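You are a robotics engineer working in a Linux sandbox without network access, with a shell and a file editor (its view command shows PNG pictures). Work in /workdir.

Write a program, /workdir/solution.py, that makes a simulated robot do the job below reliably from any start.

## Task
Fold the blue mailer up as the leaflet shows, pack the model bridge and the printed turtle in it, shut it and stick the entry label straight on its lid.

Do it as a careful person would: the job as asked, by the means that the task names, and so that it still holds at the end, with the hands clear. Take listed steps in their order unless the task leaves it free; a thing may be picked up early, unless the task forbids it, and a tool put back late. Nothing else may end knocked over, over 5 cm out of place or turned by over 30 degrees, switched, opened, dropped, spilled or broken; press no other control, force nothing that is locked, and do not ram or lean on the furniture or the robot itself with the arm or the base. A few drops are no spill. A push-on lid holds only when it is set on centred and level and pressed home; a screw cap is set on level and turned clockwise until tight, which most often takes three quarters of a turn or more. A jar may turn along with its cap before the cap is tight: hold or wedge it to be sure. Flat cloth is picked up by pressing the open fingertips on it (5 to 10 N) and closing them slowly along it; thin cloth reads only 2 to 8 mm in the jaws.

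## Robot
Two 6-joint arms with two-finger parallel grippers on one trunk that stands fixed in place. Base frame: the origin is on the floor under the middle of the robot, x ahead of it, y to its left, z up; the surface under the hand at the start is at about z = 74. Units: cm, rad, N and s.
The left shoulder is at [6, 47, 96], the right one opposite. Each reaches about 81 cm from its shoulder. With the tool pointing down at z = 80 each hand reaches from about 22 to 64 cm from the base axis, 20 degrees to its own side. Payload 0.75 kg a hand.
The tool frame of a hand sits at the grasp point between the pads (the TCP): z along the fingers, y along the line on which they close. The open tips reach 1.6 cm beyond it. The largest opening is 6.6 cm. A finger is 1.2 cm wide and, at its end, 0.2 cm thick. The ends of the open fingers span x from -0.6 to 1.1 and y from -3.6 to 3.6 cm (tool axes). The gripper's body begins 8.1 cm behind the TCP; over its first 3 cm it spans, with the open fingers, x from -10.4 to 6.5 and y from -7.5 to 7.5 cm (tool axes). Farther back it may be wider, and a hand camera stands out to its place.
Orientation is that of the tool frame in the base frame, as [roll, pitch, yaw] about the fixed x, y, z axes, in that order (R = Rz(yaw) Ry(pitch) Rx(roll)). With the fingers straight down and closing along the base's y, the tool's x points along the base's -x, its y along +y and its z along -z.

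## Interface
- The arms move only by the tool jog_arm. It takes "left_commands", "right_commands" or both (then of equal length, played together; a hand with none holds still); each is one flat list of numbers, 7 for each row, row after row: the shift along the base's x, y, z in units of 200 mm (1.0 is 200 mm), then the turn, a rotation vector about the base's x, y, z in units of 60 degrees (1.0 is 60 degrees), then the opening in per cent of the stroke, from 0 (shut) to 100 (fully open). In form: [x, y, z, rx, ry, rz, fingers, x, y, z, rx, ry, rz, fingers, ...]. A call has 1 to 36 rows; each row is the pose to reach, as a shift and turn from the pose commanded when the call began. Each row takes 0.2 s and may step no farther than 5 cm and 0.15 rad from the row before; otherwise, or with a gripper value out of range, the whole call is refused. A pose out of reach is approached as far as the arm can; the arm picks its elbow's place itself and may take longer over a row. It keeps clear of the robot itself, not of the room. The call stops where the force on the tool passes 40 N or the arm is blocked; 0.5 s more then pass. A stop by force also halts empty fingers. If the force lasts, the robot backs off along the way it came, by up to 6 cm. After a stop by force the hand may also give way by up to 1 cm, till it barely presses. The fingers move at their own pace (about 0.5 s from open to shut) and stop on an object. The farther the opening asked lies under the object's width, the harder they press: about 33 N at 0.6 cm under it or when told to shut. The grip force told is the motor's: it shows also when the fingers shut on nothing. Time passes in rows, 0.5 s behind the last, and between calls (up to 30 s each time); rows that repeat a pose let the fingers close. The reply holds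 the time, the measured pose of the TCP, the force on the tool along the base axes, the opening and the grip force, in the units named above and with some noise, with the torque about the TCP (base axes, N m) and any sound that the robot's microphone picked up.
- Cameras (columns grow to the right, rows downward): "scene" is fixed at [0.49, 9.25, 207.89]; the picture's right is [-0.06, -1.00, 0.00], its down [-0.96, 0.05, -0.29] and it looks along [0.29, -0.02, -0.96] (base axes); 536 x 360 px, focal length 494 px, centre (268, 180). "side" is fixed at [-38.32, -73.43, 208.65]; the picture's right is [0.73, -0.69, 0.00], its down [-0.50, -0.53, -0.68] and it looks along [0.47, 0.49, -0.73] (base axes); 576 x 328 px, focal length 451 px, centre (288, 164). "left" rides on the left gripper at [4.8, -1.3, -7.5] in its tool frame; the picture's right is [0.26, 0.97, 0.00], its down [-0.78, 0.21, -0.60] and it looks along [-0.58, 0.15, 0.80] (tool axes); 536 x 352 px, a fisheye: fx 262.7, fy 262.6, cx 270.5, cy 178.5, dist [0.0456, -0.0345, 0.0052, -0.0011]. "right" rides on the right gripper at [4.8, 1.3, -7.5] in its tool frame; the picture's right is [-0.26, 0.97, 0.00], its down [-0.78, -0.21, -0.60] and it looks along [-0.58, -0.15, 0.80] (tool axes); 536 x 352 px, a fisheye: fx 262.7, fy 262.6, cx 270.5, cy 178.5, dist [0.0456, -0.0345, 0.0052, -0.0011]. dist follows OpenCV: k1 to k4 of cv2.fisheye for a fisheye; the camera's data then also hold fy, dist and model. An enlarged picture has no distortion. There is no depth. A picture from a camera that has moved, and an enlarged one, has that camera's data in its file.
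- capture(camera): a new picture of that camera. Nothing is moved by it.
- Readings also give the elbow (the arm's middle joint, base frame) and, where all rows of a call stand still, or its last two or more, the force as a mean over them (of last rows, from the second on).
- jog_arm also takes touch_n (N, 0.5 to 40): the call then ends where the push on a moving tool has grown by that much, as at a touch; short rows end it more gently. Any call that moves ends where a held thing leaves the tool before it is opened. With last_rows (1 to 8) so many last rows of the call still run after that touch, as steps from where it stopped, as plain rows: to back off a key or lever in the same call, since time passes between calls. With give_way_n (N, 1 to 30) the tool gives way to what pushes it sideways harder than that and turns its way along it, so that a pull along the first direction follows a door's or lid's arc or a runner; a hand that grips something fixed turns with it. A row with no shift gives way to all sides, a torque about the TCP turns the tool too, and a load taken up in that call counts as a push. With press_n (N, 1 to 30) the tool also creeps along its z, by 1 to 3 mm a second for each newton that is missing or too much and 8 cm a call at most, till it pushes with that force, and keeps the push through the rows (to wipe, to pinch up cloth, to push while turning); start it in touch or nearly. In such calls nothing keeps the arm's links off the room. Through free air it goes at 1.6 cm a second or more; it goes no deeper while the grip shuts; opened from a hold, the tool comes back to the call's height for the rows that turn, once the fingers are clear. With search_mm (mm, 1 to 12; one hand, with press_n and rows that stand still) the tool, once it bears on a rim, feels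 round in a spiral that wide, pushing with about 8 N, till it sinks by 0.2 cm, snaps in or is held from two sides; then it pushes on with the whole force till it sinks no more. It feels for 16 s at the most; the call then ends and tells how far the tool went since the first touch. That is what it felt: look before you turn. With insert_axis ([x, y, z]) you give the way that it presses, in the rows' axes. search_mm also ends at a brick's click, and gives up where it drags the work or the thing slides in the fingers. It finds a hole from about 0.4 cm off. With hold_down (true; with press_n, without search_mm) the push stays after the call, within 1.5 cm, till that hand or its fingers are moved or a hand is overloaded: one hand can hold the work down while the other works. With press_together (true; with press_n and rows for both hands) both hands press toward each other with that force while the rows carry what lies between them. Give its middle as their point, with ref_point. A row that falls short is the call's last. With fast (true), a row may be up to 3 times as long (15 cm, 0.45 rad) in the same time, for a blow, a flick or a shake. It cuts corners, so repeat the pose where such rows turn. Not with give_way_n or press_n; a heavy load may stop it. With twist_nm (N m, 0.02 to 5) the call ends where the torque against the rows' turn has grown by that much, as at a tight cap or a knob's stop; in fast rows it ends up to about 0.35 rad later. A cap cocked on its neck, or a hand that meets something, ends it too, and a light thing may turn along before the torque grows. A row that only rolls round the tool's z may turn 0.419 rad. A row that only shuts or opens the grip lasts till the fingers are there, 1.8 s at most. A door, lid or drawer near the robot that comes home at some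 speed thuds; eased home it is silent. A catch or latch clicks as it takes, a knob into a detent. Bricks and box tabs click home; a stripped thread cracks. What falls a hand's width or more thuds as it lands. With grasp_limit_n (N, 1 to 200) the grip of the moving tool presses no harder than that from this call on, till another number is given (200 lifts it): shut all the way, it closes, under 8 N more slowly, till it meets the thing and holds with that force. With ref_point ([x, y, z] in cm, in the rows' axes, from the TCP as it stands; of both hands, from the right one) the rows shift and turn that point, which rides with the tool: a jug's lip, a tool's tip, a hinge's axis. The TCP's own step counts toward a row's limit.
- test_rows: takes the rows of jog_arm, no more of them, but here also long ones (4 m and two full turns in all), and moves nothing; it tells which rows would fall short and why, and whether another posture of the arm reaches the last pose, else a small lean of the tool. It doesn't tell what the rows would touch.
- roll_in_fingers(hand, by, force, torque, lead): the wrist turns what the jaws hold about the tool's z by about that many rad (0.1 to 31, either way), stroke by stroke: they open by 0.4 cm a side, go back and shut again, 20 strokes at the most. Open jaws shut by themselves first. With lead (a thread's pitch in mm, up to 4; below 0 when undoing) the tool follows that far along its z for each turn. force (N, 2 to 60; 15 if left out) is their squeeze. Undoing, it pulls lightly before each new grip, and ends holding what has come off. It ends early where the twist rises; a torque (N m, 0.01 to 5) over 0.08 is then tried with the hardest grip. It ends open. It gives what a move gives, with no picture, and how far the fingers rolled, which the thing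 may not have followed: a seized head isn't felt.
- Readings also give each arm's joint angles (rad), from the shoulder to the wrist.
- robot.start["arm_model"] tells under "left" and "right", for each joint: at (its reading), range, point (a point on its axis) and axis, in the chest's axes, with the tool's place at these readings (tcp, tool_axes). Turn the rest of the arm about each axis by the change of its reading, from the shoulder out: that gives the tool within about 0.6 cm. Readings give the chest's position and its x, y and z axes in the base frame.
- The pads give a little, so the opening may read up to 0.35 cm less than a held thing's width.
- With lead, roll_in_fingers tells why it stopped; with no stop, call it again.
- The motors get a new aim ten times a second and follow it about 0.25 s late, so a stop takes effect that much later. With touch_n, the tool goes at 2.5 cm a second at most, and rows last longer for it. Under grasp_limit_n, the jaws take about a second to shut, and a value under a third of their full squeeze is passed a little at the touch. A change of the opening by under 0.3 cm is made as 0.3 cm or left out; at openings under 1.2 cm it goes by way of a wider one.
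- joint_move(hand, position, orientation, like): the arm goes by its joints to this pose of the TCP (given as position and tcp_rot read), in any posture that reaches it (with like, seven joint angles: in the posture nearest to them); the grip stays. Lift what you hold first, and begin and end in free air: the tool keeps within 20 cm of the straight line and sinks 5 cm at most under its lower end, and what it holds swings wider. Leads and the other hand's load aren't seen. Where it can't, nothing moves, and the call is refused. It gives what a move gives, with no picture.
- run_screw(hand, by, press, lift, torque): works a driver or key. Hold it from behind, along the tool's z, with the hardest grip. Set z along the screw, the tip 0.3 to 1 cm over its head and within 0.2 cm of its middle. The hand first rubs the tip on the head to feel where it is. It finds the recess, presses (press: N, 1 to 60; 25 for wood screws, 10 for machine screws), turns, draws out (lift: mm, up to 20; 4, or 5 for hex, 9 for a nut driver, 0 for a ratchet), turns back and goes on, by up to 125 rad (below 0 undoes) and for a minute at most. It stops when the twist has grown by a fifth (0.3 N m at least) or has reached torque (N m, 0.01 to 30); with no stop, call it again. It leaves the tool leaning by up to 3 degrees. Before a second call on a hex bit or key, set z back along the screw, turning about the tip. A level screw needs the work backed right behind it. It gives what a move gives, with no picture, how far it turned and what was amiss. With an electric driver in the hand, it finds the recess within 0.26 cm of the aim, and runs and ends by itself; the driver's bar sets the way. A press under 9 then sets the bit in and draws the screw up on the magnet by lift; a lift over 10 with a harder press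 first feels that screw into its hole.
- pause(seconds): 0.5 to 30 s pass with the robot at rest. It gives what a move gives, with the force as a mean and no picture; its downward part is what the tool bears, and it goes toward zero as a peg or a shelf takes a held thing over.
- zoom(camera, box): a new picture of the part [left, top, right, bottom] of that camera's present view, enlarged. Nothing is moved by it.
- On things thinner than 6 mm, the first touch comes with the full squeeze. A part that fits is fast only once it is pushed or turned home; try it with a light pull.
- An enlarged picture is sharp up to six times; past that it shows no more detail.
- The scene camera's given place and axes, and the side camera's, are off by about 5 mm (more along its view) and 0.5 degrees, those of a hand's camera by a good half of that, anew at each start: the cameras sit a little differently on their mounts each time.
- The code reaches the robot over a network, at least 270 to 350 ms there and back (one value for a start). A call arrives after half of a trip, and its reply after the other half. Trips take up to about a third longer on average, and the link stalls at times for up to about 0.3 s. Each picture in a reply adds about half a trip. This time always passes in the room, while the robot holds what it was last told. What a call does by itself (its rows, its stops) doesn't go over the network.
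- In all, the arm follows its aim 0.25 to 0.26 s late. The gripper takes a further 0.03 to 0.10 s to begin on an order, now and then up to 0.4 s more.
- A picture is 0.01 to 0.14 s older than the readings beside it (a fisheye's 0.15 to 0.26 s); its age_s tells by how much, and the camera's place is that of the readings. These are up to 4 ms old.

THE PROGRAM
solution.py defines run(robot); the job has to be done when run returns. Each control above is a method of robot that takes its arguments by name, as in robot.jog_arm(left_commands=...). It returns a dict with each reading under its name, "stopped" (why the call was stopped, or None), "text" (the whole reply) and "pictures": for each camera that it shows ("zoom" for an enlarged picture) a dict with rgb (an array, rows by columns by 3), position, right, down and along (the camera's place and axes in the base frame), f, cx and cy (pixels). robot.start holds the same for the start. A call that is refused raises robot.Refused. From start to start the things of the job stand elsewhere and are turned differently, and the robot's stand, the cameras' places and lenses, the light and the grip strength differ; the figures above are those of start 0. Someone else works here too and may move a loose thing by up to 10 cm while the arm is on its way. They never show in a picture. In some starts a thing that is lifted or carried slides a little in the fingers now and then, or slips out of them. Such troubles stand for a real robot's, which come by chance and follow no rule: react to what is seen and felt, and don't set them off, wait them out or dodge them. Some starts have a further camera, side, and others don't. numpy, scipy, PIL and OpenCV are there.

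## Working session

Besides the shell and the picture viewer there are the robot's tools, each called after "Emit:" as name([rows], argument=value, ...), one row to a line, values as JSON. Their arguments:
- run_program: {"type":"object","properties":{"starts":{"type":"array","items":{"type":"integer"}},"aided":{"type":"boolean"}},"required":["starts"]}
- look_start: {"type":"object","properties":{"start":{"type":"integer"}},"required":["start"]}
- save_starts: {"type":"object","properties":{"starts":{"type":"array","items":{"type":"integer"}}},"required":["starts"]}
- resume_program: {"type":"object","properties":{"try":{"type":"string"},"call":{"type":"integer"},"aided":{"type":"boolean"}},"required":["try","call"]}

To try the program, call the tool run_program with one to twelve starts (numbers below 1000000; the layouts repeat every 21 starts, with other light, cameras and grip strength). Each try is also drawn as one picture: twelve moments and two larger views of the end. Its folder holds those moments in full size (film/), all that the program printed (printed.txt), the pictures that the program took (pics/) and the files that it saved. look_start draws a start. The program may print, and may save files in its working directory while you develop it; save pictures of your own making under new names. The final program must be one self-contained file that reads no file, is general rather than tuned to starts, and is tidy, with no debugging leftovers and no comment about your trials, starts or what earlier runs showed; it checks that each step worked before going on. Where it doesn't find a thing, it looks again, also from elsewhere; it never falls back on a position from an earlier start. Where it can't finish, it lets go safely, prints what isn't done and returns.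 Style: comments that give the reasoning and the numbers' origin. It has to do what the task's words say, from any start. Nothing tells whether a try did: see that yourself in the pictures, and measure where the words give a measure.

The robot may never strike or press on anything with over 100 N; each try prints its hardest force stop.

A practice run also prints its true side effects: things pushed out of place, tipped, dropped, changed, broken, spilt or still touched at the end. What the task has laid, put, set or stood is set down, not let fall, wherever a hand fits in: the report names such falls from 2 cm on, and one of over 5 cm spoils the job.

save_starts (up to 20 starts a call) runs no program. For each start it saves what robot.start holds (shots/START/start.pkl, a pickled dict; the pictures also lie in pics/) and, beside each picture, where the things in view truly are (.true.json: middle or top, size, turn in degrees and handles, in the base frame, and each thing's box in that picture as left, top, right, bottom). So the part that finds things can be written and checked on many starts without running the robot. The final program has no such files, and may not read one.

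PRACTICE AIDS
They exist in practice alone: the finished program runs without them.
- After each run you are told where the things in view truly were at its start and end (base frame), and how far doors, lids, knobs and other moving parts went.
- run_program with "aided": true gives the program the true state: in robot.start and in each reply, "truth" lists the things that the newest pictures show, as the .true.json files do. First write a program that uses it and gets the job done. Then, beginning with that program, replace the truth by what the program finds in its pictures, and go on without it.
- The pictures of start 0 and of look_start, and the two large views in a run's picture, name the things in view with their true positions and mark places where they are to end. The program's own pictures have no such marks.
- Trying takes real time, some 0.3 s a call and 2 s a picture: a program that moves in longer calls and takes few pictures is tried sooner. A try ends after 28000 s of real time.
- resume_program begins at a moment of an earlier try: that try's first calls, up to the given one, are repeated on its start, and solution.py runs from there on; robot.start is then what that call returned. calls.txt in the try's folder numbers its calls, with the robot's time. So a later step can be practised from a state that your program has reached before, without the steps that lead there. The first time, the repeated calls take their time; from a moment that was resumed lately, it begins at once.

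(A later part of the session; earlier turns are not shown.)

```bash
cd /workdir && wc -l src/*
```

```text
   104 src/00_head.py
   314 src/10_motion.py
   141 src/15_room.py
    97 src/20_mailer.py
    26 src/25_things.py
   341 src/30_vision.py
   317 src/40_fold.py
    56 src/45_label.py
   150 src/50_place.py
   329 src/55_bench.py
   223 src/60_job.py
  2098 total
```

```bash
cd /workdir && cat src/40_fold.py
```

```text
# ---------------------------------------------------------------- folding
# A fold is a list of moves in the mailer frame for a working and a holding hand. All
# poses are written for the right hand at the right end, and mirrored for the left hand.
# A crease keeps 0.57 of its fold beyond the first 10 degrees, and 0.65 if it is held
# there for a while. So what has to stand by itself is folded to about 150 degrees.

DWELL = 45                                # rows (9 s) in which a crease takes all the set it will


class Move:
    """Poses for the working hand, the holding hand or both, with options for Rig.move."""

    def __init__(self, work=(), hold=(), **options):
        self.work, self.hold = ([p] if isinstance(p, Pose) else list(p) for p in (work, hold))
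        self.options = options

    def within(self, frame):
        """The same move of the right hand and its helper, made in a frame that the mailer's places."""
        return Move([pose.placed(frame) for pose in self.work],
                    [pose.mirrored().placed(frame).mirrored() for pose in self.hold], **self.options)

    def paths(self, worker):
        return {hand: [pose.of(hand) for pose in poses]
                for hand, poses in ((worker, self.work), (OTHER[worker], self.hold)) if poses}


def outside(folds, panel, u, v):
    """A point of a panel's outer face and the face's normal, with the creases at `folds`."""
    place = Mailer(Frame(), folds).panel(panel)
    return place((u, v, 0)), -place.R[:, 2]


def against(point, normal, R, depth, force):
    """Shut fingers that bear on a face with their flank, `depth` behind their ends."""
    half_sizes = np.array([0.6 + 0.4 * depth, 0.2 + 0.44 * depth])
    middle = point + normal * (half_sizes @ np.abs(normal @ R[:, :2]))
    return Pose(middle + depth * R[:, 2], R, force=-force * normal)


def lift_edge(crease, end, v, hold):
    """Crease a flap that lies flat, so that its edge stays about 2 cm off the table.

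    No finger gets under the card. So one pushes the edge toward the crease, three times
    as hard as the crease resists, and takes it up by friction. A fresh crease resists
    most at 13 degrees, and a third less once it has given.
    """
    def edge(angle, out=0.0, push=0.0):
        turn, moment = ry(-angle), np.interp(angle, [0, 16, 26], [0, 22, 12]) * bool(push)
        return Pose(turn @ U * (end - crease + out) + (crease, v, 0.1), axes(-90, 5, -9), 3.5, U,
                    turn @ (-push, 0, moment / (end - crease)))

    return [Move(edge(0, 0.9).raised(2.2)),
            Move([edge(0, 0.9), edge(0).pushing((-2, 0, -3))], step=0.5),
            Move([edge(0).pushing((-10, 0, -4))] + [edge(a, 0, min(10 + a / 2, 18)) for a in range(4, 43, 4)],
                 hold.pushing(hold.force - 10 * U), step=0.55, rest=DWELL // 3),
            Move([edge(30, -0.2, 8), edge(22), edge(20, 2.3)], hold),
            Move(edge(20, 2.3).shifted((4, 0.5, 0)), step=2)]      # from here its camera sees the flap's slope


def lift_wing():
    hold = Pose((4, 15.7, 0.6), axes(0, 30), 2, force=-25 * UP)
    first, *rest = lift_edge(WING_U, WING_END, 15.7, hold)
    return [Move(first.work, hold.raised(2)), Move(hold=[hold.raised(0), hold], step=0.5), *rest,
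            Move(hold=hold.raised(2))]


def raise_back_wall(start=20):
    """Grip the lid by its wing and swing the back wall over, with the lid leaning back.

    The lid has to be bent back to pass the holding hand, and that also keeps it out of the
    way later. First the whole blank is tipped up about the front wall, which creases that.
    `start` is how far the wing stands off the table.
    """
    def grip(back=0, lid=0, tip=0, wing=None, u=8.9, gap=0.0, push=0.0):
        wing = np.interp(tip + back + lid, [0, 40, 90], [45, 30, 5]) if wing is None else wing
        place = (Frame((0, -HALF_V, 0), rx(tip)) @ Frame((0, HALF_V, 0))
                 @ Mailer(Frame(), {"back wall": back, "lid": lid, "right lid wing": wing}).panel("right lid wing"))
        return Pose(place((u, 15.2 + 0.21 * (u - 8.9), CARD / 2)), place.R @ axes(-90, -12, -90), gap,
                    force=rx(back) @ (0, -3 * bool(push), push))

    def under(wing, u):
        return Pose(grip(wing=wing, u=u).p - 0.15 * UP, grip(wing=48).R, 3.0, U)

    front = Pose((0, -6.4, 0.5), axes(70, 6), 3)
    floor = Pose((0, -2.6, 0.5), axes(0, 0, 12))
    low = max(start - 22, 4)
    tipping = [Move(under(low, 14.2).raised(2.5), front.raised(2)),
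               Move([under(low, 14.2), under(low + 2, 11.0), under(max(low, 28), 10.6), under(46, 10.6), under(46, 8.9)],
                    [front, front.pushing(-25 * UP)], step=0.7),
               Move(grip(), step=0.4, rest=3, grasp_limit_n=200),
               Move([grip(tip=a) for a in range(5, 51, 5)], front.pushing(-32 * UP), step=1.5),
               Move([grip(tip=a) for a in range(45, 19, -5)], step=2)]
    swinging = [Move([grip(20, tip=10), grip(25)], [front.shifted((0, -1.5, 4)), floor.raised(4)], swing=True),
                Move(hold=[floor, floor.pushing(-28 * UP)], step=0.7),
                Move([grip(a, push=3) for a in range(40, 81, 10)] + [grip(80, -a, push=12) for a in range(15, 91, 15)]),
                Move([grip(a, lid, push=f) for a, lid, f in ((85, -70, 9), (95, -55, 9), (110, -55, 9), (125, -65, 10),
                                                             (140, -80, 14), (152, -92, 22), (165, -102, 24))], rest=DWELL),
                Move([grip(140, -80), grip(120, -68), grip(106, -60), grip(106, -60, wing=20)]),
                Move(grip(106, -60, wing=20, gap=6)),
                Move(grip(106, -60, wing=20, u=15, gap=6)),
                Move(hold=floor.raised(3))]
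    # With its lid lifted the blank needs less room behind, and is drawn away from the robot's platform.
    return tipping + [move.within(Frame(1.5 * V)) for move in swinging]


def raise_front_wall():
    """Get a finger under the creased front wall and push it over as far as its ears let it.

    Both hands work at the holder's end, since it finds no room between the two walls.
    """
    def push(angle, force=0.0, reach=4.5):
        point, normal = outside({"front wall": angle}, "front wall", -6.7, -HALF_V - reach)
        R = axes(0, np.interp(angle, [20, 90], [25, 36]), np.interp(angle, [40, 90], [22, 14]))
        return Pose(point, R, 2.6, -V, -force * normal)

    hold = Pose((10, 2.2, 0.5), ry(36) @ axes(-50))
    return [Move(push(3, reach=6.5).raised(4), hold.raised(3)),
            Move(push(3, reach=6.5), [hold, hold.pushing(-28 * UP)], step=0.8),
            Move([push(8, reach=4.7)] + [push(a, min(a / 4, 4 + a / 20)) for a in range(20, 141, 10)], step=0.8, rest=DWELL),
            Move([push(a) for a in range(125, 70, -15)] + [push(70).raised(4)]),
            Move(hold=hold.backed(4), step=2)]


FRONT_GRIP = Pose((2.5, -HALF_V, 3.4), axes(0, 42), force=-22 * UP)


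def grip_front_wall():
    """The best hold on the box: it also keeps the front wall upright."""
    above = FRONT_GRIP.opened(4).shifted(-0.5 * V)
    return [Move(hold=above.raised(5)),
            Move(hold=[above, FRONT_GRIP.opened(0)], rest=3, grasp_limit_n=200),
            Move(hold=FRONT_GRIP)]


def release_front_wall():
    return [Move(hold=[FRONT_GRIP.opened(4), FRONT_GRIP.opened(4).raised(5)], step=1.5)]


def pinch_over(crease, inward, reach, last, rest):
    """Push a flap round an upright crease until it nearly lies on its panel.

    From 40 degrees on, the other finger stays behind that panel and backs it.
    """
    def push(angle, force=0.0):
        along, normal = cosd(angle) * U + sind(angle) * inward, sind(angle) * U - cosd(angle) * inward
        R = axes(0, np.interp(angle, [0, 120], [34, 28]))
        point = reach * along + CARD / 2 * normal + U * np.clip(2 * sind(angle), 0, 1) + R[:, 2]
        point -= 0.65 * np.clip(3 * cosd(angle), 0, 1) * inward
        return Pose(crease + point, R, (0.65 + point @ inward) * (angle > 40), inward,
                    -force * normal * [1, angle < 90, 1])

    start = push(-20).shifted(0.6 * U)
    return [Move(start.shifted(3.5 * U)),
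            Move([start] + [push(a, 4) for a in (*range(0, 121, 20), 135, 148, last)], step=0.8, rest=rest),
            Move([push(a) for a in (140, 115, 90, 70)] + [push(70).shifted((2, 0, 6))], step=1.5)]


def fold_front_ear():
    return pinch_over((EAR_U, -HALF_V, 3.1), V, 3.1, 160, DWELL // 5)


def fold_back_ear():
    """Push the back ear round, low down, so that its soft wall leans little.

    The wall's fold has bent this ear back by 40 degrees, under the lid's wing.
    """
    def push(angle, force=0.0):
        point, normal = outside({"back wall": 90, "right back ear": angle}, "right back ear", EAR_U + 3.1, 6.2)
        R = rx(np.interp(angle, [0, 145], [0, 28])) @ ry(np.interp(angle, [0, 120], [44, 5])) @ axes(-90)
        return against(point, normal, R, 0.4, force)

    behind = Pose((10.6, 10, 1.5), push(0).R)
    return [Move(behind.shifted(4.5 * U)),
            Move([behind] + [push(a, 4) for a in (*range(0, 121, 20), 135, 155)], step=0.8, rest=DWELL // 2),
            Move([push(a) for a in (140, 115, 90, 70)] + [push(70).shifted((4, 1, 3))], step=1.5)]


def lift_side():
    return lift_edge(TOP_U, INNER_END, -2.6, FRONT_GRIP)


def side_point(outer, roll, u):
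    """On the inner wall; its own crease gives way first, the wall top's only round the ears."""
    top = np.interp(roll, [0, 110, 180], [0, 15, 90])
    folds = {"right outer wall": outer, "right wall top": top, "right inner wall": roll - top}
    return outside(folds, "right inner wall", u, np.interp(roll, [40, 120], [0, 0.7]))


def raise_side():
    """Get a finger under the creased side flap and stand the outer wall up."""
    def push(outer, roll, force=0.0, u=19.1):
        point, normal = side_point(outer, roll, u)
        return Pose(point, axes(-90, 5, -np.interp(outer + roll, [30, 60, 130], [30, 26, 15])), 3.5, U, -force * normal)

    return [Move(push(0, 4, u=22.5).raised(3)),
            Move([push(0, 4, u=22.5), push(0, 4, u=22), push(0, 6, u=19.4), push(0, 12, u=19.2)]),
            Move([push(0, 30, 3)] + [push(a, 38, 3) for a in range(10, 91, 10)]),
            Move([push(a, 30) for a in (75, 60, 45, 35)] + [push(35, 30).raised(6)], step=1.5)]


SIDE_GRIP = Pose((8.5, 1.7, 3.0), axes(-90, -3))


def roll_side(risen=45, rolled=0):
    """Roll the inner wall over the ears with one finger, while the other backs the outer wall.

    Its tab has to be forced over the floor for the last 20 degrees, so the squeeze is made low down.
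    `risen` and `rolled` are how far the outer wall and the rest of the flap stand folded.
    """
    def push(outer, roll, force=0.0):
        point, normal = side_point(outer, roll, np.interp(roll, [105, 150], [18.8, 20.4]))
        back = np.interp(roll, [30, 60, 90, 150], [12, 10.5, 9.6, 9.1]) if outer == 90 else point[0] + 5
        R = axes(-90, 5, -np.interp(outer + roll, [90, 150, 200, 245], [25, 12, 10, 0]))
        return Pose(point + normal * np.interp(outer + roll, [90, 140], [0.4, 0.1]), R, back - point[0], -U,
                    -force * normal * [roll < 90, 0, 1])

    first = max(30, rolled)
    start = push(risen - 15, first - 5)
    squeeze = Pose((8.5, 0.7, 0.8), axes(-90, 5))
    return [Move(start.raised(7)),
            Move([start] + [push(a, first, 3) for a in np.linspace(risen, 90, 4)]),
            Move([push(90, a, 5) for a in range(45, 166, 15) if a > first], step=0.5),
            Move([squeeze.opened(1), squeeze], step=0.3, rest=5, grasp_limit_n=200),
            Move([squeeze.opened(1.6), SIDE_GRIP.opened(1.6), SIDE_GRIP], rest=4, grasp_limit_n=8)]


def lock_side():
    """Press the ridge of the rolled wall, which the other hand holds lightly, until its tab clicks.

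    That takes some 25 N, with which a fingertip would pierce the ridge. So a finger's edge does it,
    lying nearly level: a steeper one would come to rest on the outer wall.
    """
    ridge = Pose((-9.4, -1.9, 6.3), rz(-45) @ ry(61) @ axes(-105))
    away = ridge.shifted((8, -3, 4))
    return [Move(hold=[away, ridge.raised(1)], swing=True, step=2, rest=2, free=True),
            Move(hold=[ridge.raised(0.3), ridge.pushing(-16 * UP), ridge.pushing(-34 * UP)], rest=4),
            Move(hold=[ridge.raised(1), away], step=2),
            Move([SIDE_GRIP.opened(4), SIDE_GRIP.opened(4).shifted((0, -2, 6))], grasp_limit_n=200)]


def press_ridge():
    """Press home a rolled wall whose tab has only begun to enter its slot, with the edges of both fingers."""
    ridge = against(np.array([8.2, -1, 6.1]), UP, axes(0, 67), 1.2, 38)
    return [Move(ridge.raised(2)), Move([ridge.raised(0.3), ridge], step=0.5, rest=4), Move(ridge.raised(3))]


def fold_wing(lid):
    """Push a wing round from the side, while the lid still leans back and is clear of the holding hand.

    The lid gives by some 20 degrees until the crease yields, and then comes to bear on the other finger.
    """
    crease = Frame((WING_U, HALF_V, WALL + CARD / 2), rx(lid))

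    def push(angle, force=0.0):
        turn = rz(-angle)
        point = turn @ (3.7, CARD / 2, 4.2)
        return Pose(point, axes(0, 70), (0.65 - point[1]) * (angle > 50), -V,
                    turn @ V * -force * [1, angle < 90, 1]).placed(crease)

    return [Move(push(-24).shifted(3.5 * U)),
            Move([push(-24)] + [push(a, 4) for a in (*range(0, 121, 20), 135, 148, 156)], step=0.8, rest=DWELL),
            Move([push(a) for a in (140, 115, 90, 70)] + [push(70).shifted(3 * U)], step=1.5)]


def crease_tuck(lid):
    """Turn the tuck flap over in the grip; pushed, its fresh crease would hold and the lid give way."""
    def grip(tuck, gap=0.0, u=3.5):
        place = Mailer(Frame(), {"back wall": 90, "lid": lid, "tuck flap": tuck}).panel("tuck flap")
        return Pose(place((u, 20.4, CARD / 2)), place.R @ rx(-90) @ axes(180, -68), gap)

    return [Move(grip(0, 5, 9.5)),
            Move([grip(0, 5), grip(0, 1.5), grip(0)], rest=3, grasp_limit_n=200),
            Move([grip(a) for a in range(15, 121, 15)]),
            Move([grip(90), grip(60), grip(55, 3), grip(55, 3).backed(7)])]


RIM_PRESS = Pose((8.35, 0, 6.3), ry(70) @ axes(-90), force=-19 * UP)


def hold_rim():
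    """Press the middle of a side wall, just outside the wing's way; held at a corner, the box would turn."""
    return [Move(hold=RIM_PRESS.raised(1.2)), Move(hold=[RIM_PRESS.raised(0.3), RIM_PRESS], step=0.6)]


def shut_lid(start, u=-0.5, tilt=20):
    """Pinch the tuck flap under the lid, one finger on each, and lead it in behind the front wall.

    The flap only folds under the fingertip while the lid is being pushed shut and resists.
    It passes the wall at 106 degrees or more, but must not be folded much further,
    for its spring is what keeps the lid shut.
    """
    def fetch(lid):
        ridge = outside({"back wall": 90, "lid": lid}, "lid", u, TUCK_V)[0]
        R = rx(np.interp(lid, [-10, 25], [0, -22])) @ axes(0, tilt)
        return Pose(ridge - rx(max(lid, 0)) @ UP * np.interp(lid, [-50, 10], [2.2, 1.4]), R, OPEN, V, -3 * V)

    def pinch(lid, tuck, lean, slack=0.0):
        folds = {"back wall": 90, "lid": lid, "tuck flap": tuck}
        on_flap = outside(folds, "tuck flap", u, TUCK_V + 4.2)[0]
        on_lid, normal = outside(folds, "lid", u, TUCK_V)
        gap = (on_lid - on_flap) @ normal / (rx(lean) @ V @ normal)
        return Pose(on_flap, rx(lean) @ axes(0, tilt), min(gap + slack, OPEN), -V, (0, np.interp(tuck, [60, 98, 120], [0, 4, 2]), -3))

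    def press(v, z, lean=0, gap=4.8, force=0):
        return Pose((u, v, z), rx(lean) @ axes(0, tilt), gap, V, -force * UP)

    return [Move(fetch(start).shifted((8, 2, 5.5))),
            Move([fetch(start).shifted((0, 2, z)) for z in (5.5, 0)] + [fetch(a) for a in np.linspace(start, 30, 9)]),
            Move([pinch(30, 50, -22), pinch(37, 66, -15, 0.7), pinch(43, 82, -5, 0.7), pinch(47, 98, 5, 0.3)], step=0.5),
            Move([pinch(48, 120, 18)], step=0.4),
            Move([pinch(56, 120, 25), pinch(64, 118, 30)], step=0.5),
            Move([press(0.4, 7.9, 11, 4.4, 8), press(0.2, 7.5, 0, 5.5, 8), press(-1.5, 6.3, force=8)], step=0.4),
            Move([press(-1.5, 7.6), press(-3.3, 7.6), press(-3.3, 6.1, force=10)], rest=DWELL // 3),
            Move(hold=[RIM_PRESS.raised(0.3), RIM_PRESS.raised(1).backed(3)]),
            Move(press(-3.3, 13))]
```

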